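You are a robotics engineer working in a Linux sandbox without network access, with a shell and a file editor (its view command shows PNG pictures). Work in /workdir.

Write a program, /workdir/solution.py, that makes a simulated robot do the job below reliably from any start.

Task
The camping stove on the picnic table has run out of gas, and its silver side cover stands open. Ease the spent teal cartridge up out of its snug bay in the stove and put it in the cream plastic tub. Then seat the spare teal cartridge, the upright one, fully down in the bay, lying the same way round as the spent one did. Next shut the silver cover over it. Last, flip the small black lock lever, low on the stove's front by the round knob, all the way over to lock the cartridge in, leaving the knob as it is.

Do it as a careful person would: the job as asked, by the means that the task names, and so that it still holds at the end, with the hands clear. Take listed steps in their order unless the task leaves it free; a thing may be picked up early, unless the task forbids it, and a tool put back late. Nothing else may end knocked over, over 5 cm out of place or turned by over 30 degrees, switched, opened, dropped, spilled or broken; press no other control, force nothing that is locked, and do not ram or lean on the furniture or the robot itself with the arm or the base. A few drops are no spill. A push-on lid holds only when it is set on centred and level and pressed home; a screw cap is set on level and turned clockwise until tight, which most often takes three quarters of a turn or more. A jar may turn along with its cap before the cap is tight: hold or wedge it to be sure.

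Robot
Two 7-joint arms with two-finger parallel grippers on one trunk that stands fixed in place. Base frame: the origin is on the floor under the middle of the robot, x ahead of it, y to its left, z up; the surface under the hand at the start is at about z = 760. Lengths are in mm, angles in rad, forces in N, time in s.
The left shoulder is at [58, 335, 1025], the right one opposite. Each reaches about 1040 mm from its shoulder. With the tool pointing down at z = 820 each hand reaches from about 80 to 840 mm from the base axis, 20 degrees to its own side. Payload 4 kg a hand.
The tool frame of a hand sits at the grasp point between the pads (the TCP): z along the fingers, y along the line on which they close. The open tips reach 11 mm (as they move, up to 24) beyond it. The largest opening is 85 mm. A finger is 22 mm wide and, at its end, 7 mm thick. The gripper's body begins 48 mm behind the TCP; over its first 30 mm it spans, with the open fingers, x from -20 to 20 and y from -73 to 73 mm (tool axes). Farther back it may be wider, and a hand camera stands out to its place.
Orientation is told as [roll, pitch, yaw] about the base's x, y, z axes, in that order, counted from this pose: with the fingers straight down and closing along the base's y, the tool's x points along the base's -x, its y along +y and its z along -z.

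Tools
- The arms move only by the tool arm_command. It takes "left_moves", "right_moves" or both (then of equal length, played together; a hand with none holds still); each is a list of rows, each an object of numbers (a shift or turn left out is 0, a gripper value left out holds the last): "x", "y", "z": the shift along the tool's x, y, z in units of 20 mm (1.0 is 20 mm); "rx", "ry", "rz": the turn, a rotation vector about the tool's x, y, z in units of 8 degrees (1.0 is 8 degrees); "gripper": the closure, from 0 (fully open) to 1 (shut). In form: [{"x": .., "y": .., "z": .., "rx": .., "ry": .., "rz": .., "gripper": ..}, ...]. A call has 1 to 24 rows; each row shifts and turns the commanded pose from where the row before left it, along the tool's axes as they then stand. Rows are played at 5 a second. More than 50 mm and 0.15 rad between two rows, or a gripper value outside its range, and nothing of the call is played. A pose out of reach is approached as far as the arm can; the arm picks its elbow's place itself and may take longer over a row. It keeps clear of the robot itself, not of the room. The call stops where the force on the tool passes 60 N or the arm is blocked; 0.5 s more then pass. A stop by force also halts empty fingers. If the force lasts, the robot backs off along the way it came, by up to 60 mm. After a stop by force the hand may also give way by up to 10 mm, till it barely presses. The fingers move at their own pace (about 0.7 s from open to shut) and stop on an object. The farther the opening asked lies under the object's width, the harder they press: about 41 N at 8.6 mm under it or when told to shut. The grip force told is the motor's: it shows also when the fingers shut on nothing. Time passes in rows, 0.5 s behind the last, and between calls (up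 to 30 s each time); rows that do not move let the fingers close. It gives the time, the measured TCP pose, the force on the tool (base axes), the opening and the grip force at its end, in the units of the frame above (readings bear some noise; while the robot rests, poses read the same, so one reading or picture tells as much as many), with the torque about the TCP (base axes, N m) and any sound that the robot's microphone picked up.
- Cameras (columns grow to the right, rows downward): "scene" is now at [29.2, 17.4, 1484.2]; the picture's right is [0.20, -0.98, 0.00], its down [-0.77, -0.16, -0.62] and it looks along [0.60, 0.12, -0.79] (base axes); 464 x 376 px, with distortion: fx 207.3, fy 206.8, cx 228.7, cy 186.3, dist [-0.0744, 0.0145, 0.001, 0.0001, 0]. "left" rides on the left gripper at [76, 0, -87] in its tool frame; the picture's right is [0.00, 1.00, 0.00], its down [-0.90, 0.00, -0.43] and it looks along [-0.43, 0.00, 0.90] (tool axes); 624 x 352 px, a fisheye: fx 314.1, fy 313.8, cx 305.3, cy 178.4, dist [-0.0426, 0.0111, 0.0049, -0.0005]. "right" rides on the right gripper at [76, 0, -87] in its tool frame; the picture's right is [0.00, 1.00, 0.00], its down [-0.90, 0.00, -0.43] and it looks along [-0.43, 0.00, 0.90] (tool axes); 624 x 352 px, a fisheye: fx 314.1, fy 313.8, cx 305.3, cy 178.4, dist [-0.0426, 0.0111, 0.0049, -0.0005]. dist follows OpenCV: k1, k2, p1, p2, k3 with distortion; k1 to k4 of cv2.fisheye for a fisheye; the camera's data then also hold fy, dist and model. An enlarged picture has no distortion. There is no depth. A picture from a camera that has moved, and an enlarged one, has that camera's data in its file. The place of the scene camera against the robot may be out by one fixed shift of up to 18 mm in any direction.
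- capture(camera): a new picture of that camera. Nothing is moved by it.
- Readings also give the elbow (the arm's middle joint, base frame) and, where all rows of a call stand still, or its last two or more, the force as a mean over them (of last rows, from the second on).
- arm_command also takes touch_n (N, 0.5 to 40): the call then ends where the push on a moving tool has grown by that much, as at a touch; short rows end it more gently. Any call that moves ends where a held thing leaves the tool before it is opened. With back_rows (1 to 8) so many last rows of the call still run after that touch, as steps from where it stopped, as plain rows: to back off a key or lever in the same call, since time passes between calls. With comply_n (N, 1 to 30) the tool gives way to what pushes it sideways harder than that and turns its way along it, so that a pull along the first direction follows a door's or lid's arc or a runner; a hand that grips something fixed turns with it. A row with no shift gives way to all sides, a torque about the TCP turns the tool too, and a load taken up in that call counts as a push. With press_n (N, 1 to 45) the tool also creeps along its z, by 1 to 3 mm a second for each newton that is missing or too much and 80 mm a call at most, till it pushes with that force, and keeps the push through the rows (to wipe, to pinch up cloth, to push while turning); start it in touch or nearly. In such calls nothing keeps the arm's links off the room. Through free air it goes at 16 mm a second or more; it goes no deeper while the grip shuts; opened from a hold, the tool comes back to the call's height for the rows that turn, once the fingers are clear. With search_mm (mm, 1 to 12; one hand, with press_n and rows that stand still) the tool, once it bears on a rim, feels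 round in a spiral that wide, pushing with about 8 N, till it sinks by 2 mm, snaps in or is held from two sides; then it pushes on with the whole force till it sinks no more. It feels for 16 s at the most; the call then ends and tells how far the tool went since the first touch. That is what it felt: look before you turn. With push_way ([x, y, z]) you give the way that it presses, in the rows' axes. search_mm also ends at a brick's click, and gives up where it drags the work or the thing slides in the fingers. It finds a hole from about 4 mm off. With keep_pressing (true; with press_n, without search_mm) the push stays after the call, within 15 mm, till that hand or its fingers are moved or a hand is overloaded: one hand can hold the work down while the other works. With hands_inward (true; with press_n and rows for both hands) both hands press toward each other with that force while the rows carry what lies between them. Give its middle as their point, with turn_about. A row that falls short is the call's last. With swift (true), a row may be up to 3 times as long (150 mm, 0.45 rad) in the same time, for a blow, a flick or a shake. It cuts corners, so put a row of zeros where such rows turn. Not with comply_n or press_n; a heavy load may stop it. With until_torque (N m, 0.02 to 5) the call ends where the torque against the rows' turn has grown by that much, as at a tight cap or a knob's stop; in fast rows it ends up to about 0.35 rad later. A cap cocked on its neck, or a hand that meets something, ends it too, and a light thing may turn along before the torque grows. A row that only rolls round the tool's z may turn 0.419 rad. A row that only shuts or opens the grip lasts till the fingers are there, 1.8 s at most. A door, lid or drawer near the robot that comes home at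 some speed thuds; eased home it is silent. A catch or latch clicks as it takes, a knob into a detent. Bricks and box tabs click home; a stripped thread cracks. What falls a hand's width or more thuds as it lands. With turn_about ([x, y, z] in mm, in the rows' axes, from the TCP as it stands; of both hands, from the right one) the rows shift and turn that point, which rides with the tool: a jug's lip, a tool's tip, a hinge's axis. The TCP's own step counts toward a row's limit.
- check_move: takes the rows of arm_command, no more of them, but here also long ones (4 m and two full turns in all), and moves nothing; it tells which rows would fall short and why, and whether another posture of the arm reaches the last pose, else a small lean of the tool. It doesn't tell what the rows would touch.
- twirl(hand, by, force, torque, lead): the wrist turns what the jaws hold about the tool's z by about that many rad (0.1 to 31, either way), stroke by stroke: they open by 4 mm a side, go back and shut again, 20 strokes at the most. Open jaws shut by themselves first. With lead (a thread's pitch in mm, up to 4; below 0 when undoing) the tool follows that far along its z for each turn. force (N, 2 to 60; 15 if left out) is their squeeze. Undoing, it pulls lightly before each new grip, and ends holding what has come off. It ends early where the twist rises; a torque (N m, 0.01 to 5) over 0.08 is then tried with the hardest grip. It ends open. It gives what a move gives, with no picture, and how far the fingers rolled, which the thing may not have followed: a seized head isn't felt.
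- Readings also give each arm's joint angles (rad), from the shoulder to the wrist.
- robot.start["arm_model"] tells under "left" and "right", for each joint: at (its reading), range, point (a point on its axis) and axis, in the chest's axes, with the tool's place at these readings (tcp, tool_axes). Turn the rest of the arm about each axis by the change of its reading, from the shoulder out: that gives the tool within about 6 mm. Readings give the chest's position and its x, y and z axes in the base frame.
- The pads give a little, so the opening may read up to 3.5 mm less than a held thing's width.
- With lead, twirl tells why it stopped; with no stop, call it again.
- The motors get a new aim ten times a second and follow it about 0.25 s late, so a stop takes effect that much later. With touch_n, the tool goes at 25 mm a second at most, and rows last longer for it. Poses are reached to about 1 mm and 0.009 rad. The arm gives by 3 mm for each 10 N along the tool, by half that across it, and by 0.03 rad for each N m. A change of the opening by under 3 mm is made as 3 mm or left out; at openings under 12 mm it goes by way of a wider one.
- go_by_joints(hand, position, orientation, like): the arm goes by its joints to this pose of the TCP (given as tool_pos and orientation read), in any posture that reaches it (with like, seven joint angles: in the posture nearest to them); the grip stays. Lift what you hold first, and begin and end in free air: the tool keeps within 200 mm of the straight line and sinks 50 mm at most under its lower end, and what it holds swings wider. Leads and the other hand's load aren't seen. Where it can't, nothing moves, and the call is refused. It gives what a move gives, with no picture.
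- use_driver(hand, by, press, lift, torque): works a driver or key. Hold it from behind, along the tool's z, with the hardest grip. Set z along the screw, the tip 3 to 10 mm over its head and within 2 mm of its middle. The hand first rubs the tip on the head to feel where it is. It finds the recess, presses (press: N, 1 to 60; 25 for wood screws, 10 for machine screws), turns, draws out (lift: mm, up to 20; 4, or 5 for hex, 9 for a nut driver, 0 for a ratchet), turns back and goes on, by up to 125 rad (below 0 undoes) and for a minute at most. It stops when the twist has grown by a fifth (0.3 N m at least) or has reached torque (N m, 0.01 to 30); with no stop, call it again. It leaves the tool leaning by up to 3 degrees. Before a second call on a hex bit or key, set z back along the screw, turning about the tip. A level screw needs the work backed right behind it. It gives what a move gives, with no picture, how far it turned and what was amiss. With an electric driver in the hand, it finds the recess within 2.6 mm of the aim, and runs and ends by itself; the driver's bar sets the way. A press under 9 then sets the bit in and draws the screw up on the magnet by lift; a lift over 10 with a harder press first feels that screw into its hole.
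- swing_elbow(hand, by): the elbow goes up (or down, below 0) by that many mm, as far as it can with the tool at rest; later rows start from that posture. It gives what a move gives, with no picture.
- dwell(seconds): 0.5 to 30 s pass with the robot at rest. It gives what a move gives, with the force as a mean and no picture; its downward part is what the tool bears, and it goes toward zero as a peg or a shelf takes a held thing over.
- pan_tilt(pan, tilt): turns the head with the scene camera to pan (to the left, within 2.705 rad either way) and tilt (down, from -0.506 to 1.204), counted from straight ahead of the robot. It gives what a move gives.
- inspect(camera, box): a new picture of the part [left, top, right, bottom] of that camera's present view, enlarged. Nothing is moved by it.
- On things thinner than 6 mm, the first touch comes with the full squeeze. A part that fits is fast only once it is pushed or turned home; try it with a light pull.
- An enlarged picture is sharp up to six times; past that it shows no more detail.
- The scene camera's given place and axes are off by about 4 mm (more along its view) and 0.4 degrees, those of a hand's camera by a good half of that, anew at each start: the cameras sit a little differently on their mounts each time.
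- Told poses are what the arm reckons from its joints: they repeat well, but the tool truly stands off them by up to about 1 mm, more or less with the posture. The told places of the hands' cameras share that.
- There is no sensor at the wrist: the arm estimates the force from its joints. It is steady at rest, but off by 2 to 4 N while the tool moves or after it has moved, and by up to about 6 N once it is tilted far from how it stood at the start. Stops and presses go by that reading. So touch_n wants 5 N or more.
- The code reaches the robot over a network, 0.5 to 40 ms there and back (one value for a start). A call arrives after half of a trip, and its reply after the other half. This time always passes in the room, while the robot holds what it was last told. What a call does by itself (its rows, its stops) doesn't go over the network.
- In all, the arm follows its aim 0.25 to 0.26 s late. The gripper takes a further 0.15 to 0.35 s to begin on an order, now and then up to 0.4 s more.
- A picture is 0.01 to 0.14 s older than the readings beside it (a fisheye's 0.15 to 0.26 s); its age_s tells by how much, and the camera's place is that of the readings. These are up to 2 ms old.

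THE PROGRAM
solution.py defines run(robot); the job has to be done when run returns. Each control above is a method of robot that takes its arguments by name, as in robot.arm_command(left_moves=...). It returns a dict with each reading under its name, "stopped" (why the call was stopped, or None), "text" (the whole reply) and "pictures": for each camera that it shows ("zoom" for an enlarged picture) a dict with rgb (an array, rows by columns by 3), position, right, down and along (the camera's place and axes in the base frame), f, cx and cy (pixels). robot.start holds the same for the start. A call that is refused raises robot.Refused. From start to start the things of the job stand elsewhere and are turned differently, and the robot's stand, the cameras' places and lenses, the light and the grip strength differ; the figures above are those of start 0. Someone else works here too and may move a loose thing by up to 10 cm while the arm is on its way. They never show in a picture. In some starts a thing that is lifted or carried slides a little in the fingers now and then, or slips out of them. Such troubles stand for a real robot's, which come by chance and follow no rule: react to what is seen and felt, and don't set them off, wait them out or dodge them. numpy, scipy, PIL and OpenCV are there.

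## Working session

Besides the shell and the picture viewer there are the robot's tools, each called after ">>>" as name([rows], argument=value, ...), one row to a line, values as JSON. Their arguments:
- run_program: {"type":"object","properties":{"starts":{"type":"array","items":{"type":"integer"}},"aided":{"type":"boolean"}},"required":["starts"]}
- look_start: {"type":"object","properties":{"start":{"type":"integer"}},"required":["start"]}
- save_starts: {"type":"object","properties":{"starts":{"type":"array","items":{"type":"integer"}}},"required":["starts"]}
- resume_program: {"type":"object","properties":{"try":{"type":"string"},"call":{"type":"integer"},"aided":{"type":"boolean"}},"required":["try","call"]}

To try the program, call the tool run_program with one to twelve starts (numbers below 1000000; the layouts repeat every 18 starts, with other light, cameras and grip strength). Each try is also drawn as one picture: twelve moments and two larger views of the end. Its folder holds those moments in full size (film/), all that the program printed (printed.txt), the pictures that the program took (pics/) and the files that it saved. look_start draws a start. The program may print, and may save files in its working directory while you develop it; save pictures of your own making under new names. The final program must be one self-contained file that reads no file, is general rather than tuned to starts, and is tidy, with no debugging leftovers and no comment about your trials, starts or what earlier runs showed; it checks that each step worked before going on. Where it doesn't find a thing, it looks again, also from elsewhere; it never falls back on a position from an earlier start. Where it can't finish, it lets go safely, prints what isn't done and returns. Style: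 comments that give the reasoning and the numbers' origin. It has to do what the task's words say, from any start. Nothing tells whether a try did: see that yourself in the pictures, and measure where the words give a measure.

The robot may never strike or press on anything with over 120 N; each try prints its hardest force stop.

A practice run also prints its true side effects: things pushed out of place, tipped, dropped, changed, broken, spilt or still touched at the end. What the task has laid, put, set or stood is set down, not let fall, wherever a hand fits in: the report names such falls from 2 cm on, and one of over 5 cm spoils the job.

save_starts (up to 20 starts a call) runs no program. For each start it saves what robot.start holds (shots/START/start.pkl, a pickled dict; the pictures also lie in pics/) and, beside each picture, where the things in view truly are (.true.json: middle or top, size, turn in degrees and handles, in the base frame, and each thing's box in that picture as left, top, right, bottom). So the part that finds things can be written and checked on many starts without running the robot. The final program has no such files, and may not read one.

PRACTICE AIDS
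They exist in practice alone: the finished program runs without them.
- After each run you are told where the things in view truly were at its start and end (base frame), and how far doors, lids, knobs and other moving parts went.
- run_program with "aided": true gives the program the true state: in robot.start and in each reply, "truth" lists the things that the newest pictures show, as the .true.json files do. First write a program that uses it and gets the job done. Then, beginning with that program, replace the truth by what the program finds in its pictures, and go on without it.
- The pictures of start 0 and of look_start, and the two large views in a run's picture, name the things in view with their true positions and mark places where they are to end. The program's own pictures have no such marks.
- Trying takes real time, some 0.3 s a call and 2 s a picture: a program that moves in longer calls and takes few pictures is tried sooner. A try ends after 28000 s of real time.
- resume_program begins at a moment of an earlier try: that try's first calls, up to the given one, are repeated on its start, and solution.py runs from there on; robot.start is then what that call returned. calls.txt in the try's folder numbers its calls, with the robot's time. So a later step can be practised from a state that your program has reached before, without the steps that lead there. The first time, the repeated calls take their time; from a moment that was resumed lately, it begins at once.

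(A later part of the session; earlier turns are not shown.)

>>> run_program(starts=[4,5,1], aided=true)

```text
start 4: the program ran to its end; ended at 49 s after 30 calls; force stops 0; side effects: none; picture: runs/010_start4/film.png
truly, at the start (base frame, mm): butane cartridge middle [554.0, -127.0, 809.0], turned -90.0 degrees; mixing tub middle [543.0, 408.0, 823.0], turned -110.0 degrees; butane cartridge middle [749.0, 302.0, 851.0], turned 18.0 degrees; cartridge bay top [557.0, -122.0, 776.0], turned -90.0 degrees; cartridge cover middle [558.0, -211.0, 847.0], turned to 115.0 degrees (shut 0.0, open 115.0); cartridge lock lever middle [389.0, -83.0, 802.0], turned to 0.0 degrees (shut 0.0, open 50.0); stove knob middle [394.0, -129.0, 816.0], turned to 0.0 degrees (shut 0.0, open 160.0); butane stove middle [543.0, -2.0, 807.0], turned -90.0 degrees; cartridge clamp middle [672.0, -122.0, 816.0], slid to 0.0 (shut 0.0, open 43.0); pot lid middle [825.0, 99.0, 927.0], turned -135.0 degrees
truly, at the end (base frame, mm): butane cartridge middle [555.0, -123.0, 809.0], turned -90.0 degrees; mixing tub middle [543.0, 408.0, 823.0], turned -110.0 degrees; butane cartridge middle [749.0, 302.0, 851.0], turned 18.0 degrees; cartridge bay top [557.0, -122.0, 776.0], turned -90.0 degrees; cartridge cover middle [558.0, -211.0, 847.0], turned to 115.0 degrees (shut 0.0, open 115.0); cartridge lock lever middle [389.0, -83.0, 802.0], turned to 0.1 degrees (shut 0.0, open 50.0); cartridge clamp middle [672.0, -122.0, 816.0], slid to 0.1 (shut 0.0, open 43.0); butane stove middle [543.0, -2.0, 807.0], turned -90.0 degrees; stove knob middle [394.0, -129.0, 816.0], turned to 0.0 degrees (shut 0.0, open 160.0); pot lid middle [825.0, 99.0, 927.0],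 turned -135.0 degrees; camp pot middle [825.0, 99.0, 835.0], turned -45.0 degrees
truly, parts that move: cartridge cover turns from 0 (shut) to 115 (open) degrees: 115 at the start, 115 to 115 on the way, 115 at the end; cartridge lock lever turns from 0 (shut) to 50 (open) degrees: 0 at the start, 0 to 0.1 on the way, 0.1 at the end; stove knob turns from 0 (shut) to 160 (open) degrees: 0 at the start, 0 to 0 on the way, 0 at the end; cartridge clamp slides from 0 (shut) to 43 (open) mm: 0 at the start, 0 to 0.1 on the way, 0.1 at the end
try 0 touch 830.1 gap 61.7 F [ 2.   0.1 -0.9] -> [ 1.6  3.4 56.7] gap 0.0
try 1 touch 829.9 gap 61.7 F [0.2 0.1 1.2] -> [ 1.   3.3 51. ] gap 30.4
try 2 touch 829.9 gap 61.7 F [1.2 0.  2.9] -> [-1.1  3.2 48.2] gap 45.9
try 3 touch 829.9 gap 62.0 F [-0.3 -0.1 -3.5] -> [ 1.8  3.4 56.2] gap 0.0

start 5: the program ran to its end; ended at 58 s after 34 calls; force stops 0; side effects: butane cartridge was let fall 3 cm into its place; picture: runs/010_start5/film.png
truly, at the start (base frame, mm): butane cartridge middle [504.0, -122.0, 809.0], turned -90.0 degrees; mixing tub middle [492.0, 395.0, 823.0], turned -6.0 degrees; butane cartridge middle [712.0, 370.0, 851.0], turned -10.0 degrees; cartridge bay top [507.0, -117.0, 776.0], turned -90.0 degrees; cartridge cover middle [508.0, -206.0, 847.0], turned to 115.0 degrees (shut 0.0, open 115.0); cartridge lock lever middle [339.0, -78.0, 802.0], turned to 0.0 degrees (shut 0.0, open 50.0); stove knob middle [344.0, -124.0, 816.0], turned to 0.0 degrees (shut 0.0, open 160.0); butane stove middle [493.0, 3.0, 807.0], turned -90.0 degrees; cartridge clamp middle [622.0, -117.0, 816.0], slid to 0.0 (shut 0.0, open 43.0); pot lid middle [775.0, 104.0, 927.0], turned -135.0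 degrees
truly, at the end (base frame, mm): butane cartridge middle [501.0, -122.0, 809.0], turned -91.0 degrees; mixing tub middle [492.0, 395.0, 823.0], turned -6.0 degrees; butane cartridge middle [712.0, 370.0, 851.0], turned -10.0 degrees; cartridge bay top [508.0, -117.0, 776.0], turned -90.0 degrees; cartridge cover middle [510.0, -206.0, 847.0], turned to 115.0 degrees (shut 0.0, open 115.0); cartridge lock lever middle [341.0, -79.0, 802.0], turned to 0.1 degrees (shut 0.0, open 50.0); cartridge clamp middle [623.0, -117.0, 816.0], slid to 0.1 (shut 0.0, open 43.0); butane stove middle [494.0, 3.0, 807.0], turned -90.0 degrees; stove knob middle [345.0, -125.0, 816.0], turned to 0.0 degrees (shut 0.0, open 160.0); pot lid middle [775.0, 104.0, 927.0], turned -135.0 degrees; camp pot middle [775.0, 104.0, 835.0], turned -45.0 degrees
truly, parts that move: cartridge cover turns from 0 (shut) to 115 (open) degrees: 115 at the start, 115 to 115 on the way, 115 at the end; cartridge lock lever turns from 0 (shut) to 50 (open) degrees: 0 at the start, 0 to 0.1 on the way, 0.1 at the end; stove knob turns from 0 (shut) to 160 (open) degrees: 0 at the start, 0 to 0 on the way, 0 at the end; cartridge clamp slides from 0 (shut) to 43 (open) mm: 0 at the start, 0 to 0.1 on the way, 0.1 at the end
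try 0 touch 830.2 gap 62.0 F [-0.1 -2.4  1.6] -> [ 4.3  2.7 63.7] gap 0.0
try 1 touch 829.9 gap 62.0 F [ 0.1 -0.2  0. ] -> [ 9.7  2.5 81.8] gap 0.0
try 2 touch 830.4 gap 62.0 F [1.9 0.3 1.5] -> [ 7.4  2.3 74.7] gap 0.0
try 3 touch 830.1 gap 62.4 F [-0.5 -0.3 -0.9] -> [ 7.3  3.4 73.9] gap 10.0

start 1: the program ran to its end; ended at 83 s after 43 calls; force stops 0; side effects: cartridge is still touched; picture: runs/010_start1/film.png
truly, at the start (base frame, mm): butane cartridge middle [504.0, -141.0, 809.0], turned -90.0 degrees; mixing tub middle [446.0, 455.0, 823.0], turned -119.0 degrees; butane cartridge middle [692.0, 353.0, 851.0], turned -128.0 degrees; cartridge bay top [507.0, -136.0, 776.0], turned -90.0 degrees; cartridge cover middle [508.0, -225.0, 847.0], turned to 115.0 degrees (shut 0.0, open 115.0); cartridge lock lever middle [339.0, -97.0, 802.0], turned to 0.0 degrees (shut 0.0, open 50.0); stove knob middle [344.0, -143.0, 816.0], turned to 0.0 degrees (shut 0.0, open 160.0); butane stove middle [493.0, -16.0, 807.0], turned -90.0 degrees; cartridge clamp middle [622.0, -136.0, 816.0], slid to 0.0 (shut 0.0, open 43.0)
truly, at the end (base frame, mm): butane cartridge middle [504.0, -138.0, 809.0], turned -90.0 degrees; mixing tub middle [446.0, 455.0, 823.0], turned -119.0 degrees; butane cartridge middle [692.0, 353.0, 851.0], turned -128.0 degrees; cartridge bay top [507.0, -136.0, 776.0], turned -90.0 degrees; cartridge cover middle [508.0, -225.0, 847.0], turned to 115.0 degrees (shut 0.0, open 115.0); cartridge lock lever middle [339.0, -97.0, 802.0], turned to 0.1 degrees (shut 0.0, open 50.0); cartridge clamp middle [622.0, -136.0, 816.0], slid to 0.1 (shut 0.0, open 43.0); butane stove middle [493.0, -16.0, 807.0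], turned -90.0 degrees; stove knob middle [344.0, -143.0, 816.0], turned to 0.0 degrees (shut 0.0, open 160.0); camp pot middle [775.0, 85.0, 835.0], turned -45.0 degrees; pot lid middle [775.0, 85.0, 927.0], turned -135.0 degrees; tote lid middle [545.0, -480.0, 601.0], turned -90.0 degrees
truly, parts that move: cartridge cover turns from 0 (shut) to 115 (open) degrees: 115 at the start, 115 to 115 on the way, 115 at the end; cartridge lock lever turns from 0 (shut) to 50 (open) degrees: 0 at the start, 0 to 0.1 on the way, 0.1 at the end; stove knob turns from 0 (shut) to 160 (open) degrees: 0 at the start, 0 to 0 on the way, 0 at the end; cartridge clamp slides from 0 (shut) to 43 (open) mm: 0 at the start, 0 to 0.1 on the way, 0.1 at the end
try 0 touch 829.8 gap 62.2 F [ 0.1 -0.2  3. ] -> [ 9.3  2.4 82.1] gap 61.4 later 61.4
try 1 touch 830.2 gap 61.4 F [0.1 0.5 0.6] -> [10.4  2.7 82.8] gap 61.4 later 61.4
try 2 touch 829.9 gap 62.2 F [-0.8  0.  -0.2] -> [ 9.5  2.9 81.8] gap 62.2 later 62.2
try 3 touch 830.2 gap 61.4 F [-0.3  1.3  1.9] -> [ 9.8  2.4 81.1] gap 61.0 later 61.0
```

```bash
cd /workdir; ls; wc -l src/*.py *.py
```

```text
cam.py
lib0.py
mont.py
pics
proto1.py
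proto2.py
proto3.py
runs
shots
solution.py
src
start0
summ.py
t_ho.py
t_kin.py
v
run006 (start1): grip only 28N; tip grip 45mm off-centre pivoted and was lost -> tip grip only at COM. can weighs ~2.5N. stove is loose. go_by_joints(like) lands exactly in my posture.
 stop text on loss: 'the held thing left the tool'. DESIGN: right hand = tip grip at COM at bay; hand over to left (deep grip near nozzle) for tub / from spare.
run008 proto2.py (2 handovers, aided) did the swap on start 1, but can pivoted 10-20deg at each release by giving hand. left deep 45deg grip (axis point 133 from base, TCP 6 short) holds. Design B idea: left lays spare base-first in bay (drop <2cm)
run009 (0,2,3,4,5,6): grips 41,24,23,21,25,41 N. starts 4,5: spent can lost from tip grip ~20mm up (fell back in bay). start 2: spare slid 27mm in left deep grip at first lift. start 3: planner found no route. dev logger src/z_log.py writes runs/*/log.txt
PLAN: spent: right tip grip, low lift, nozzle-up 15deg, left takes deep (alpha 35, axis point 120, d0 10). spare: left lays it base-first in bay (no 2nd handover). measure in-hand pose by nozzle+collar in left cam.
   51 src/a_base.py
  128 src/b_kin.py
  139 src/c_arm.py
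   45 src/z_log.py
   43 cam.py
   56 lib0.py
   13 mont.py
   76 proto1.py
  100 proto2.py
   30 proto3.py
  393 solution.py
   16 summ.py
   33 t_ho.py
   30 t_kin.py
 1153 total
```

```bash
cd /workdir; cat src/a_base.py src/b_kin.py src/c_arm.py
```

```text
"""Swap the gas cartridge of the camping stove, shut its cover and lock it."""
import math

import cv2
import numpy as np
from scipy import ndimage
from scipy.optimize import least_squares
from scipy.spatial.transform import Rotation

# ---------------------------------------------------------------------------
# Geometry helpers. A rotation is a matrix whose columns are the frame's axes.
# ---------------------------------------------------------------------------
UP = np.array([0.0, 0.0, 1.0])
DOWNWARD = np.diag([-1.0, 1.0, -1.0])  # the tool at roll = pitch = yaw = 0
TABLE_Z = 760.0                        # from the robot's description


class NotDone(Exception):
    """A step cannot be finished; the text says why."""


def turn(axis, degrees):
    return Rotation.from_euler(axis, degrees, degrees=True).as_matrix()


def unit(v):
    v = np.asarray(v, float)
    return v / np.linalg.norm(v, axis=-1, keepdims=True)


def heading(degrees):
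    return np.array([math.cos(math.radians(degrees)), math.sin(math.radians(degrees)), 0.0])


def tool_frame(x, z):
    """The tool's axes with its fingers along z and its camera on the side of x."""
    z = unit(z)
    y = unit(np.cross(z, x))
    return np.column_stack([np.cross(y, z), y, z])


def tip_reach(gap):
    """How far the tips stand beyond the TCP at this opening.

    The fingers swing on links: 57 mm ones, 40.6 degrees off the tool's axis
    when open, give the stated 11 mm open and 24 mm shut.
    """
    spread = math.sin(math.radians(40.6)) - (85.0 - gap) / 2 / 57.0
    return 11.0 + 57.0 * (math.sqrt(1 - spread ** 2) - math.cos(math.radians(40.6)))


# ---------------------------------------------------------------------------
# Postures and clearance. The robot keeps clear of itself but not of the room,
# so every long move is first tried on a model of the arm made of balls.
# ---------------------------------------------------------------------------
# Balls (x, y, z, radius; tool frame) round the hand: the open fingers and the
# body as described, the hand camera, and the wide housing behind it.
HAND_BALLS = np.array([
    [0, 45, 2, 13], [0, -45, 2, 13], [0, 52, -25, 15], [0, -52, -25, 15],
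    [0, 52, -60, 22], [0, -52, -60, 22], [0, 0, -66, 22], [0, 0, -112, 40],
    [82, 0, -97, 24], [56, 25, -155, 27], [56, -25, -155, 27],
    [0, 0, -165, 46], [0, 0, -215, 46], [0, 0, -265, 48], [0, 0, -310, 55]], float)
LINK_RADIUS = 55.0  # upper arm and forearm, with their joint housings


class Chain:
    """One arm's kinematics. All methods work on many postures at once."""

    def __init__(self, start, side):
        model = start["arm_model"][side]
        chest, chest_axes = np.array(start["chest position"]), np.array(start["chest axes"])
        self.read_at = np.array(model["at"])
        self.low, self.high = np.array(model["range"]).T
        self.points = chest + np.array(model["point"] + [model["tcp"]]) @ chest_axes
        self.axes = unit(np.array(model["axis"]) @ chest_axes)
        self.tool = Rotation.from_matrix((np.array(model["tool_axes"]) @ chest_axes).T).as_matrix()
        # With all joints at zero the arm stands straight up, its axes in turn along z and y.
        points, axes, tool = (a[0] for a in self.forward(np.zeros((1, 7))))
        self.signs = np.sign([axes[i, 1 if i % 2 else 2] for i in range(7)])
        self.shoulder = np.append(points[0, :2], points[1, 2])
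        self.upper, self.fore, self.hand = np.diff(points[[1, 3, 5, 7], 2])
        self.tool_at_zero = tool

    def forward(self, q):
        """A point on each joint's axis and the TCP, the joints' axes, the tool's axes."""
        spin = np.tile(np.eye(3), (len(q), 1, 1))
        points, axes = [np.tile(self.points[0], (len(q), 1))], []
        for i in range(7):
            axes.append(spin @ self.axes[i])
            spin = spin @ Rotation.from_rotvec(np.outer(q[:, i] - self.read_at[i], self.axes[i])).as_matrix()
            points.append(points[-1] + spin @ (self.points[i + 1] - self.points[i]))
        return np.stack(points, 1), np.stack(axes, 1), spin @ self.tool

    def solve(self, q, position, axes):
        """The postures nearest to q that reach a pose, and which of them got there."""
        for _ in range(6):
            points, joint_axes, tool = self.forward(q)
            twist = Rotation.from_matrix(axes @ tool.transpose(0, 2, 1)).as_rotvec()
            error = np.hstack([(position - points[:, 7]) / self.hand, twist])
            swing = np.cross(joint_axes, points[:, 7:] - points[:, :7]) / self.hand
            jacobian = np.concatenate([swing, joint_axes], 2)
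            square = jacobian.transpose(0, 2, 1) @ jacobian + 1e-3 * np.eye(6)
            q = q + np.clip((jacobian @ np.linalg.solve(square, error[..., None]))[..., 0], -0.3, 0.3)
        return q, np.linalg.norm(error, axis=1) < 0.005

    def postures(self, position, axes):
        """Rough postures for a pose: the elbow swung to either side, the wrist bent either way."""
        to_wrist = position - self.hand * axes[:, 2] - self.shoulder
        span = np.linalg.norm(to_wrist)
        along = (span ** 2 + self.upper ** 2 - self.fore ** 2) / (2 * span)
        if abs(along) >= self.upper:
            return np.zeros((0, 7))
        line = to_wrist / span
        side = unit(np.cross(UP, line))
        found = []
        for swing in np.radians(np.arange(-75, 76, 15)):
            out = math.cos(swing) * np.cross(line, side) + math.sin(swing) * side
            to_elbow = along * line + math.sqrt(self.upper ** 2 - along ** 2) * out
            for bend in (1, -1):
                frame, q = np.eye(3), []
                for link, way in ((to_elbow, 1), (to_wrist - to_elbow, 1), (axes[:, 2], bend)):
                    x, y, z = frame.T @ link
                    q += [math.atan2(way * y, way * x), way * math.atan2(math.hypot(x, y), z)]
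                    frame = frame @ Rotation.from_euler("ZY", q[-2:]).as_matrix()
                roll = frame.T @ axes @ self.tool_at_zero.T
                found.append(q + [math.atan2(roll[1, 0], roll[0, 0])])
        return np.array(found) * self.signs

    def slack(self, q):
        """How far (rad) each posture is from a joint's limit or a stretched elbow."""
        return np.minimum(np.minimum(q - self.low, self.high - q).min(1), q[:, 3] - 0.15)

    def balls(self, q, load):
        """Centres (postures x balls x 3) and radii of balls round the arm and its load."""
        points, _, tool = self.forward(q)
        on_tool = np.vstack([HAND_BALLS, load])
        centres = [points[:, 7:] + on_tool[:, :3] @ tool.transpose(0, 2, 1)]
        for first, last, shares in ((1, 3, (0.6, 0.8)), (3, 5, (0.0, 0.2, 0.4, 0.6, 0.8))):
            centres += [(points[:, first] * (1 - s) + points[:, last] * s)[:, None] for s in shares]
        return np.concatenate(centres, 1), np.append(on_tool[:, 3], [LINK_RADIUS] * 7)


class Post:
    """An upright cylinder that is to be kept clear of."""

    def __init__(self, centre, radius, top):
        self.centre, self.radius, self.top = np.array(centre[:2], float), radius, top

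    def distance(self, points):
        out = np.linalg.norm(points[..., :2] - self.centre, axis=-1) - self.radius
        return outside_by(np.stack([out, points[..., 2] - self.top], -1))


class Block:
    """A box that is to be kept clear of, from low to high in a frame of its own."""

    def __init__(self, low, high, origin=np.zeros(3), axes=np.eye(3)):
        self.low, self.high, self.origin, self.axes = np.array(low), np.array(high), origin, axes

    def distance(self, points):
        local = (points - self.origin) @ self.axes
        return outside_by(np.maximum(self.low - local, local - self.high))


class Balls:
    """The other arm, as something to keep clear of."""

    def __init__(self, centres, radii):
        self.centres, self.radii = centres, radii

    def distance(self, points):
        return (np.linalg.norm(points[..., None, :] - self.centres, axis=-1) - self.radii).min(-1)


def outside_by(excess):
    """Signed distance to a solid, from how far a point is beyond each of its faces."""
    return np.linalg.norm(np.maximum(excess, 0), axis=-1) + np.minimum(excess.max(-1), 0)


# ---------------------------------------------------------------------------
# One arm: straight moves by rows, long moves by joints.
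# ---------------------------------------------------------------------------
NO_LOAD = np.zeros((0, 4))


class Arm:
    def __init__(self, robot, side):
        self.robot, self.side = robot, side
        self.chain = Chain(robot.start, side)
        self.load = NO_LOAD  # balls round what the hand holds
        self.take(robot.start)
        self.aim = self.position, self.axes

    def take(self, reply):
        """Keep this arm's readings from a reply."""
        def read(name):
            return np.array(reply[f"{self.side}_{name}"], float)
        self.position = read("tool_pos")
        self.axes = Rotation.from_euler("xyz", read("orientation")).as_matrix() @ DOWNWARD
        self.joints, self.force, self.gap = read("joint angles"), read("wrist_force"), float(read("finger_gap"))
        self.stopped, self.text = reply["stopped"], reply["text"]

    def command(self, rows, **options):
        self.take(self.robot.arm_command(**{f"{self.side}_moves": rows}, **options))

    def follow(self, poses, speed=200.0, **options):
        """Go straight from pose to pose at this speed (mm/s). False if stopped on the way."""
        (position, axes), rows = self.aim, []
        for goal, goal_axes in poses:
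            twist = Rotation.from_matrix(axes.T @ goal_axes).as_rotvec()
            # Five rows a second, each under the limit of 0.15 rad.
            count = max(1, math.ceil(max(np.linalg.norm(goal - position) * 5 / speed,
                                         np.linalg.norm(twist) / 0.12)))
            for _ in range(count):
                values = np.append(axes.T @ (goal - position) / 20, np.degrees(twist) / 8) / count
                rows.append(dict(zip(("x", "y", "z", "rx", "ry", "rz"), values.tolist())))
                axes = axes @ Rotation.from_rotvec(twist / count).as_matrix()
            position = goal
        for first in range(0, len(rows), 24):
            self.command(rows[first:first + 24], **options)
            if self.stopped:
                break
        # Rows count from the commanded pose, which is reset to the true one where a
        # move ends early. In contact the arm gives 3 mm per 10 N, hence the 12 mm.
        arrived = not self.stopped and np.linalg.norm(self.position - position) < 12
        self.aim = (position, axes) if arrived else (self.position, self.axes)
        return arrived

    def move(self, position, axes=None, **options):
        return self.follow([(np.array(position, float), self.aim[1] if axes is None else axes)], **options)

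    def shift(self, by, **options):
        return self.move(self.aim[0] + by, **options)

    def set_gap(self, gap):
        self.command([{"gripper": float(np.clip(1 - gap / 85, 0, 1))}])

    def clearance(self, q, obstacles, load=None):
        """The least distance (mm) from arm and load to any obstacle, for each posture."""
        centres, radii = self.chain.balls(q, self.load if load is None else load)
        return np.min([(o.distance(centres) - radii).min(1) for o in obstacles], 0)

    def rate(self, poses, obstacles):
        """Postures for the first of a row of poses, with marks for how well they serve all."""
        q = self.chain.postures(*poses[0])
        if not len(q):
            return q, np.zeros(0)
        first, good = self.chain.solve(q, *poses[0])
        q, slack, room = first, np.inf, np.inf
        for pose in poses:
            q, reached = self.chain.solve(q, *pose)
            good &= reached
            slack = np.minimum(slack, self.chain.slack(q))
            room = np.minimum(room, self.clearance(q, obstacles))
        good &= (slack > 0.1) & (room > 0)
        # Half a radian to the limits and 40 mm of room are plenty; beyond that, short ways win.
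        marks = (np.minimum(slack / 0.5, 1) + np.minimum(room / 40, 1)
                 - 0.1 * np.linalg.norm(first - self.joints, axis=1))
        return first[good], marks[good]

    def choose(self, options, obstacles):
        """Of options (name, poses, handicap), the best one's name and its first posture."""
        best = None
        for name, poses, handicap in options:
            q, marks = self.rate(poses, obstacles)
            if len(q) and (best is None or marks.max() - handicap > best[0]):
                best = marks.max() - handicap, name, q[marks.argmax()]
        if best is None:
            raise NotDone(f"the {self.side} arm finds no free way there")
        return best[1:]

    def route(self, goal, obstacles):
        """Postures that lead to the goal with 25 mm of room, or as much as both ends have."""
        start = self.joints
        wanted = min(25.0, self.clearance(np.array([start, goal]), obstacles).min() - 3)

        def free(a, b):
            return self.clearance(np.linspace(a, b, 30), obstacles).min() >= wanted

        if free(start, goal):
            return [goal]
        # Try detours through postures scattered round the direct way, the shortest first.
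        vias = np.linspace(start, goal, 1500) + np.random.default_rng(0).normal(0, 0.3, (1500, 7))
        vias = vias[(self.chain.slack(vias) > 0.15) & (self.clearance(vias, obstacles) > wanted + 20)]
        lengths = np.linalg.norm(vias - start, axis=1) + np.linalg.norm(vias - goal, axis=1)
        for via in vias[np.argsort(lengths)[:300]]:
            if free(start, via) and free(via, goal):
                return [via, goal]
        raise NotDone(f"the {self.side} arm finds no free way there")

    def legs(self, start, end):
        """Split a swing so that no leg strays further from its chord than go_by_joints allows."""
        path = self.chain.forward(np.linspace(start, end, 15))[0][:, 7]
        strays = np.linalg.norm(path - np.linspace(path[0], path[-1], 15), axis=1).max()
        if strays < 120 and path[:, 2].min() > min(path[0, 2], path[-1, 2]) - 30:
            return [end]
        middle = (start + end) / 2
        return self.legs(start, middle) + self.legs(middle, end)

    def swing_to(self, goal, obstacles):
        """Go to a posture by joints. False if stopped on the way."""
        for corner in self.route(goal, obstacles):
            for posture in self.legs(self.joints, corner):
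                points, _, tool = self.chain.forward(posture[None])
                self.take(self.robot.go_by_joints(
                    hand=self.side, position=points[0, 7].tolist(), like=posture.tolist(),
                    orientation=Rotation.from_matrix(tool[0] @ DOWNWARD).as_euler("xyz").tolist()))
                self.aim = self.position, self.axes
                if self.stopped:
                    return False
        return True

    def travel(self, poses, obstacles):
        """Go to the first of these poses, in a posture that suits the later ones too."""
        _, q = self.choose([(None, poses, 0)], obstacles)
        return self.swing_to(q, obstacles)
```

```bash
cd /workdir; cat proto3.py src/z_log.py cam.py summ.py; ls runs runs/010*
```

```text
def things(reply):
    T={}
    for t in reply['truth']:
        n=t['name']
        if n=='butane cartridge': n+='_up' if t['tilt']<45 else '_lying'
        T.setdefault(n,[]).append(np.array(t.get('centre',[0,0,0])))
    return T
def run(robot):
    L,R=Arm(robot,'left'),Arm(robot,'right')
    T=things(robot.start)
    c=T['butane cartridge_lying'][0]
    far=[Block([250,-900,600],[2000,900,760])]
    n=np.array([-1.,0,0]); F=tool_frame(-n,-UP)
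    R.travel([(c+[15,5,170],F),(c+26*UP,F)],far); robot.capture(camera='right')
    for k in range(4):
        R.set_gap(80)
        g=c+[0,3,26]
        R.move(g+[0,0,10],F); R.shift(-20*UP,speed=12,touch_n=6); z=R.position[2]
        R.shift(5.5*UP); R.set_gap(0)
        out=f'try {k} touch {z} gap {R.gap} F {R.force}'
        R.shift(22*UP,speed=25)
        if R.gap>50: R.move(c+[0,3,34]+turn('y',15)@[-91,0,26]+[91,0,0],turn('y',15)@F,speed=25)
        out+=f' -> {R.position-c} gap {R.gap}'
        if R.gap>50:
            R.take(robot.dwell(seconds=4)); out+=f' later {R.gap}'
            if k==3: robot.capture(camera='right')
        if R.gap>50:
            R.move(g+[0,0,15],F,speed=30); R.move(g+[0,0,1],speed=20)
        else: R.shift(15*UP)
        print(out)


# ---- development only ----
import builtins, warnings
warnings.simplefilter('ignore')
_f = open('log.txt', 'w')
def note(*a): builtins.print(*a, file=_f, flush=True)
def print(*a): builtins.print(*a); note(*a)
class _Log:
    def __init__(s, r): s._r = r; s.start = r.start; s.Refused = r.Refused; s.last = r.start; s.rd = r.start; s._seen = set(); s.n = 0
    def __getattr__(s, n):
        f = getattr(s._r, n)
        def g(**k):
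            try: L = f(**k)
            except s._r.Refused as e:
                note('  #', n, 'REFUSED', e); raise
            s.last = L; s.n += 1
            if 'left_tool_pos' in L:
                s.rd = L
                known = ('time', 'left_', 'right_', 'left j', 'right j', 'chest', 'head')
                extra = [l.split('hand):')[-1][:70] for l in L['text'].split('\n') if not l.startswith(known)]
                for h in ('left', 'right'):
                    if k.get('hand') == h or h + '_moves' in k:
                        note(f'  #{s.n}', L['time'], n[:3], h[0], *L[h + '_tool_pos'], 'o', *np.round(np.degrees(L[h + '_orientation'])).astype(int), 'F', *L[h + '_wrist_force'], 'gap', L[h + '_finger_gap'], int(L[h + '_finger_force']), *extra)
            else: note(f'  #{s.n}', n, k.get('camera'))
            if 'truth' in L:
                now = {}
                for t in L['truth']:
                    if t['name'] in ('butane cartridge', 'mixing tub', 'butane stove'):
                        d = t['name'][7:10] + str([int(v) for v in t['centre']]) + f" y{t['yaw']:.0f} t{t['tilt']}"
                        e = ''
                        for h in ('left', 'right'):
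                            A = Rotation.from_euler('xyz', s.rd[h + '_orientation']).as_matrix() @ DOWNWARD
                            v = (np.array(t['centre']) - s.rd[h + '_tool_pos']) @ A
                            if np.linalg.norm(v) < 80 and 50 < s.rd[h + '_finger_gap'] < 70: e += f' in {h[0]}{np.round(v).astype(int).tolist()}'
                        now[d] = e
                new = [a + now[a] for a in now if a not in s._seen]
                if new: note('  #     TRUE', *new)
                s._seen |= set(now)
            return L
        return g
_run = run
def run(robot):
    np.set_printoptions(precision=2, suppress=True, linewidth=170)
    _run(_Log(robot))
import json, numpy as np, cv2
from PIL import Image
def load(png):
    d=json.load(open(png[:-4]+'.json'))
    d={k:(np.array(v,float) if isinstance(v,list) else v) for k,v in d.items()}
    d['rgb']=np.array(Image.open(png).convert('RGB'))
    return d
def proj(c,P):
    P=np.atleast_2d(np.array(P,float))-c['position']
    x,y,z=P@c['right'],P@c['down'],P@c['along']
    m=c.get('model')
    if m=='fisheye':
        r=np.hypot(x,y)+1e-9; th=np.arctan2(r,z); k=c['dist']
        td=th*(1+k[0]*th**2+k[1]*th**4+k[2]*th**6+k[3]*th**8)
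        a,b=td*x/r,td*y/r
    else:
        a,b=x/z,y/z
        if m=='radial':
            k=c['dist']; r2=a*a+b*b; s=1+k[0]*r2+k[1]*r2*r2+k[4]*r2**3
            a,b=a*s+2*k[2]*a*b+k[3]*(r2+2*a*a), b*s+k[2]*(r2+2*b*b)+2*k[3]*a*b
    return np.stack([c['f']*a+c['cx'],c.get('fy',c['f'])*b+c['cy']],-1)
def ray(c,uv):
    uv=np.atleast_2d(np.array(uv,float))
    a=(uv[:,0]-c['cx'])/c['f']; b=(uv[:,1]-c['cy'])/c.get('fy',c['f'])
    m=c.get('model')
    if m=='fisheye':
        td=np.hypot(a,b)+1e-12; th=td.copy(); k=c['dist']
        for _ in range(12): th=td/(1+k[0]*th**2+k[1]*th**4+k[2]*th**6+k[3]*th**8)
        v=np.stack([np.sin(th)*a/td,np.sin(th)*b/td,np.cos(th)],-1)
    else:
        if m=='radial':
            q=cv2.undistortPoints(np.stack([a,b],-1)[:,None],np.eye(3),c['dist'])[:,0]; a,b=q.T
        v=np.stack([a,b,np.ones_like(a)],-1); v/=np.linalg.norm(v,axis=1,keepdims=True)
    return v@np.array([c['right'],c['down'],c['along']])
def onplane(c,uv,ax,val):
    d=ray(c,uv); t=(val-c['position'][ax])/d[:,ax]
    return c['position']+d*t[:,None]
def tri(*obs):
    A=np.zeros((3,3));b=np.zeros(3)
    for c,uv in obs:
        d=ray(c,uv)[0]; M=np.eye(3)-np.outer(d,d); A+=M; b+=M@c['position']
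    p=np.linalg.solve(A,b)
    return np.round(p,1),[round(float(np.linalg.norm(proj(c,p)[0]-uv)),1) for c,uv in obs]
import pickle,json,glob,sys
def truth(s):
    T={}
    for f in glob.glob(f'shots/{s}/pics/*.true.json'):
        for t in json.load(open(f))['things']:
            n=t['name']
            if n=='butane cartridge': n+='_up' if t['tilt']<45 else '_lying'
            T[n]=t
    return T
if __name__=='__main__':
  for s in map(int,sys.argv[1:]):
    d=pickle.load(open(f'shots/{s}/start.pkl','rb'))
    T=truth(s)
    print('---',s,d['left_tool_pos'],d['right_tool_pos'],d['chest position'],d['head pan, tilt'], d['left_orientation'], d['right_orientation'])
    for n,t in sorted(T.items()):
        print('   ',n,{k:v for k,v in t.items() if k not in('name','box','moves')})
runs:
002_start0
003_start0
004_start0
005_start1
006_start1
007_start1
008_start1
009_start0
009_start2
009_start3
009_start4
009_start5
009_start6
010_start1
010_start4
010_start5

runs/010_start1:
calls.txt
film
film.png
log.txt
pics
printed.txt
solution.py

runs/010_start4:
calls.txt
film
film.png
log.txt
pics
printed.txt
solution.py

runs/010_start5:
calls.txt
film
film.png
log.txt
pics
printed.txt
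solution.py
```

```bash
cd /workdir; cat runs/010_start4/log.txt | cut -c1-190 | head -70; cat runs/010_start5/log.txt | cut -c1-190 | head -50
```

```text
  #1 9.6 go_ r 569.0 -122.1 979.4 o 0 0 -180 F -0.5 -1.2 0.7 gap 85.1 0
  #     TRUE car[554, -127, 809] y-90 t90 tub[543, 408, 823] y-110 t0 car[749, 302, 851] y18 t0 sto[543, -2, 807] y-90 t0
  #2 capture right
  #3 10.7 arm r 568.8 -121.6 979.3 o 0 0 180 F -0.3 -0.5 -2.5 gap 79.9 0
  #4 12.0 arm r 554.1 -124.8 845.1 o 0 0 180 F -0.7 -0.1 -1.3 gap 80.5 0
  #5 14.5 arm r 554.7 -124.6 830.1 o 0 0 180 F 0.1 0.1 0.4 gap 80.5 0  the force on the tool changed by as much as was asked; the commanded 
  #6 15.2 arm r 554.3 -124.7 835.7 o 0 0 180 F 0.9 -1.9 -2.2 gap 80.5 0
  #7 17.0 arm r 554.4 -124.9 835.7 o 0 0 180 F 2.0 0.1 -0.9 gap 61.7 21
  #     TRUE car[554, -125, 809] y-90 t90 in r[0, 0, 27]
  #8 19.0 arm r 555.6 -123.6 865.7 o 0 1 180 F 0.1 -2.8 1.3 gap 0.0 3  the held thing left the tool; the commanded pose is now the measured 
  #     TRUE car[554, -122, 809] y-90 t90
  #9 19.8 arm r 554.4 -124.1 875.0 o 0 1 180 F -0.4 -0.9 -1.5 gap 0.0 18
  #     TRUE car[555, -124, 809] y-90 t90
try 0 touch 830.1 gap 61.7 F [ 2.   0.1 -0.9] -> [ 1.6  3.4 56.7] gap 0.0
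  #10 21.3 arm r 554.3 -124.2 874.8 o 0 1 180 F -0.4 -1.0 -1.8 gap 79.9 0
  #     TRUE car[555, -117, 809] y-90 t90
  #11 22.0 arm r 553.3 -124.8 839.9 o 0 0 180 F -0.6 -0.7 -0.4 gap 80.5 0
  #12 24.0 arm r 552.7 -124.2 829.9 o 0 0 180 F 0.6 -0.3 1.0 gap 80.5 0  the force on the tool changed by as much as was asked; the commanded 
  #13 24.8 arm r 553.3 -124.2 835.5 o 0 0 180 F 0.0 -0.6 -1.1 gap 79.9 0
  #14 26.8 arm r 553.1 -124.5 836.3 o 0 0 180 F 0.2 0.1 1.2 gap 61.7 21
  #15 28.4 arm r 555.0 -123.7 860.0 o 0 0 -180 F 0.5 -2.3 4.7 gap 30.4 1  the held thing left the tool; the commanded pose is now the measured 
  #     TRUE car[555, -123, 809] y-90 t90
  #16 29.6 arm r 553.5 -123.7 869.3 o 0 0 -180 F -0.2 -0.8 -2.2 gap 0.0 18
try 1 touch 829.9 gap 61.7 F [0.2 0.1 1.2] -> [ 1.   3.3 51. ] gap 30.4
  #17 31.2 arm r 553.5 -123.7 869.3 o 0 0 -180 F -0.2 -0.9 -2.2 gap 80.9 0
  #18 31.9 arm r 552.6 -123.9 840.0 o 0 0 -180 F 0.4 0.1 -3.1 gap 80.9 0
  #19 33.9 arm r 552.3 -124.0 829.9 o 0 0 -180 F -0.5 -1.6 0.4 gap 80.9 0  the force on the tool changed by as much as was asked; the commanded 
  #20 34.6 arm r 552.2 -124.3 835.8 o 0 0 -180 F 2.0 0.6 -1.5 gap 80.9 0
  #21 36.4 arm r 552.3 -124.0 835.8 o 0 0 -180 F 1.2 0.0 2.9 gap 61.7 21
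  #22 38.1 arm r 552.9 -123.8 857.2 o 0 -1 -180 F -0.3 -0.5 -2.7 gap 45.9 1  the held thing left the tool; the commanded pose is now the measured 
  #     TRUE car[554, -123, 809] y-90 t90
  #23 39.4 arm r 552.6 -124.3 872.2 o 0 -1 -180 F -0.1 0.0 -1.7 gap 0.0 17
  #     TRUE car[554, -124, 809] y-90 t90
try 2 touch 829.9 gap 61.7 F [1.2 0.  2.9] -> [-1.1  3.2 48.2] gap 45.9
  #24 40.9 arm r 552.6 -124.3 872.1 o 0 -1 -180 F -0.1 -0.1 -1.7 gap 80.9 0
  #25 41.6 arm r 554.0 -124.1 845.0 o 0 0 -180 F -0.1 -0.5 -2.0 gap 80.9 0
  #26 44.0 arm r 554.1 -123.7 829.9 o 0 0 -180 F 1.3 -0.6 1.1 gap 80.9 1  the force on the tool changed by as much as was asked; the commanded 
  #27 44.8 arm r 553.5 -123.8 835.0 o 0 0 -180 F -0.1 0.1 -3.2 gap 80.9 0
  #28 46.4 arm r 553.6 -123.7 835.2 o 0 0 -180 F -0.3 -0.1 -3.5 gap 62.0 21
  #29 48.5 arm r 555.8 -123.6 865.2 o 0 0 180 F 0.2 -0.9 -1.9 gap 0.0 17  the held thing left the tool; the commanded pose is now the measured 
  #30 49.3 arm r 556.3 -124.0 880.7 o 0 0 180 F 0.2 1.1 -0.9 gap 0.0 17
try 3 touch 829.9 gap 62.0 F [-0.3 -0.1 -3.5] -> [ 1.8  3.4 56.2] gap 0.0
  #1 9.4 go_ r 519.4 -117.2 979.3 o 0 0 -180 F -1.0 -0.1 -0.6 gap 85.2 0
  #     TRUE car[504, -122, 809] y-90 t90 tub[492, 395, 823] y-6 t0 car[712, 370, 851] y-10 t0 sto[493, 3, 807] y-90 t0
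  #2 capture right
  #3 10.5 arm r 519.4 -117.2 979.3 o 0 0 -180 F -1.0 -0.1 -0.6 gap 80.0 0
  #4 11.8 arm r 504.0 -118.9 844.1 o 0 0 -180 F 0.4 -0.7 -1.0 gap 80.0 0
  #5 14.3 arm r 503.9 -119.1 830.2 o 1 0 -180 F -0.2 -0.7 1.1 gap 80.4 0  the force on the tool changed by as much as was asked; the commanded 
  #6 15.1 arm r 503.4 -119.6 835.2 o 0 0 -180 F 0.4 -0.4 -1.5 gap 80.4 0
  #7 16.9 arm r 504.2 -119.2 835.9 o 0 0 180 F -0.1 -2.4 1.6 gap 62.0 25
  #     TRUE car[504, -119, 809] y-90 t90 in r[0, 0, 27]
  #8 18.4 arm r 503.7 -119.5 857.1 o 0 0 -180 F 0.3 -0.4 -3.9 gap 60.4 21
  #     TRUE car[501, -119, 825] y-92 t79 in r[-3, -1, 32]
  #9 19.8 arm r 508.3 -119.3 872.7 o 0 -7 -180 F 0.4 -0.9 0.1 gap 0.0 21  the held thing left the tool; the commanded pose is now the measured 
  #     TRUE car[501, -119, 809] y-89 t90
  #10 20.6 arm r 508.5 -119.3 887.3 o 0 -7 -180 F 0.7 -1.3 -1.5 gap 0.0 20
try 0 touch 830.2 gap 62.0 F [-0.1 -2.4  1.6] -> [ 4.3  2.7 63.7] gap 0.0
  #11 22.3 arm r 508.6 -119.2 887.4 o 0 -7 -180 F 0.9 -1.3 -1.4 gap 80.0 0
  #12 23.2 arm r 504.4 -118.8 845.9 o 0 0 -180 F 0.1 -0.3 0.6 gap 80.0 0
  #13 25.8 arm r 504.5 -118.4 829.9 o 0 0 -180 F -0.5 0.2 2.7 gap 80.0 0  the force on the tool changed by as much as was asked; the commanded 
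  #14 26.5 arm r 504.1 -118.8 834.6 o 0 0 -180 F -0.2 -0.1 -0.2 gap 80.0 0
  #15 28.1 arm r 504.5 -118.9 835.4 o 0 0 -180 F 0.1 -0.2 0.0 gap 62.0 26
  #     TRUE car[501, -119, 809] y-90 t90 in r[-4, 0, 26]
  #16 29.7 arm r 503.9 -119.3 857.2 o 0 0 -180 F 0.0 -0.1 -3.8 gap 62.0 25
  #     TRUE car[501, -119, 830] y-90 t90 in r[-3, 0, 27]
  #17 32.5 arm r 513.7 -119.5 890.8 o 0 -15 -180 F 0.6 -0.8 -1.4 gap 0.0 18  the held thing left the tool; the commanded pose is now the measured 
  #     TRUE car[510, -123, 809] y-90 t90 sto[494, 3, 807] y-90 t0
  #18 33.2 arm r 513.2 -120.0 906.0 o 0 -15 -180 F 0.7 -0.2 -1.6 gap 0.0 18
try 1 touch 829.9 gap 62.0 F [ 0.1 -0.2  0. ] -> [ 9.7  2.5 81.8] gap 0.0
  #19 34.9 arm r 514.0 -119.8 906.1 o 0 -15 -180 F 0.6 -0.3 -1.6 gap 80.4 0
  #20 36.2 arm r 504.8 -119.0 845.6 o 0 0 -180 F 0.5 0.6 -0.6 gap 80.4 0
  #21 38.7 arm r 504.6 -118.7 830.4 o 0 0 -180 F 0.5 0.3 1.5 gap 80.8 1  the force on the tool changed by as much as was asked; the commanded 
  #22 39.4 arm r 503.6 -119.1 834.6 o 0 0 -180 F 0.3 0.2 -1.4 gap 80.4 0
  #23 41.2 arm r 504.4 -119.3 835.8 o 0 0 -180 F 1.9 0.3 1.5 gap 62.0 25
  #     TRUE car[510, -119, 809] y-90 t90 in r[6, 0, 27]
  #24 42.8 arm r 504.2 -119.6 857.3 o 0 0 -180 F 0.4 0.1 -3.5 gap 60.4 21
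  #     TRUE car[507, -119, 825] y-95 t79 in r[3, -1, 32]
  #25 44.7 arm r 511.4 -119.7 883.7 o 0 -12 -180 F -0.6 -0.2 -0.2 gap 0.0 18  the held thing left the tool; the commanded pose is now the measured 
  #     TRUE car[505, -118, 809] y-90 t90
  #26 45.4 arm r 511.2 -119.4 899.0 o 0 -12 -180 F -0.5 0.0 -0.9 gap 0.0 18
try 2 touch 830.4 gap 62.0 F [1.9 0.3 1.5] -> [ 7.4  2.3 74.7] gap 0.0
  #27 47.1 arm r 511.5 -119.2 899.3 o 0 -12 -180 F -0.5 0.0 -0.6 gap 80.0 0
  #28 48.2 arm r 503.5 -119.3 845.4 o 0 0 180 F -0.2 -0.1 -0.4 gap 80.0 0
  #29 50.8 arm r 503.8 -119.1 830.1 o 1 0 180 F -0.3 -0.6 1.6 gap 80.4 1  the force on the tool changed by as much as was asked; the commanded 
  #30 51.5 arm r 503.7 -118.8 834.8 o 0 0 180 F -0.5 -0.4 -0.7 gap 80.0 0
  #31 53.3 arm r 504.0 -118.7 835.0 o 0 0 180 F -0.5 -0.3 -0.9 gap 62.4 26
  #     TRUE car[505, -119, 809] y-90 t90 in r[1, 0, 26]
  #32 54.8 arm r 503.6 -118.8 857.2 o 0 0 180 F 0.2 -0.5 -3.2 gap 60.4 20
  #     TRUE car[502, -119, 825] y-95 t79 in r[-1, 0, 32]
  #33 56.8 arm r 511.3 -118.6 882.9 o 0 -11 -180 F 0.7 -0.7 -0.2 gap 10.0 0  the held thing left the tool; the commanded pose is now the measured 
  #     TRUE car[501, -119, 809] y-91 t90
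  #34 58.0 arm r 511.3 -118.6 897.6 o 0 -11 -180 F 0.9 -0.3 -0.9 gap 0.0 20
```

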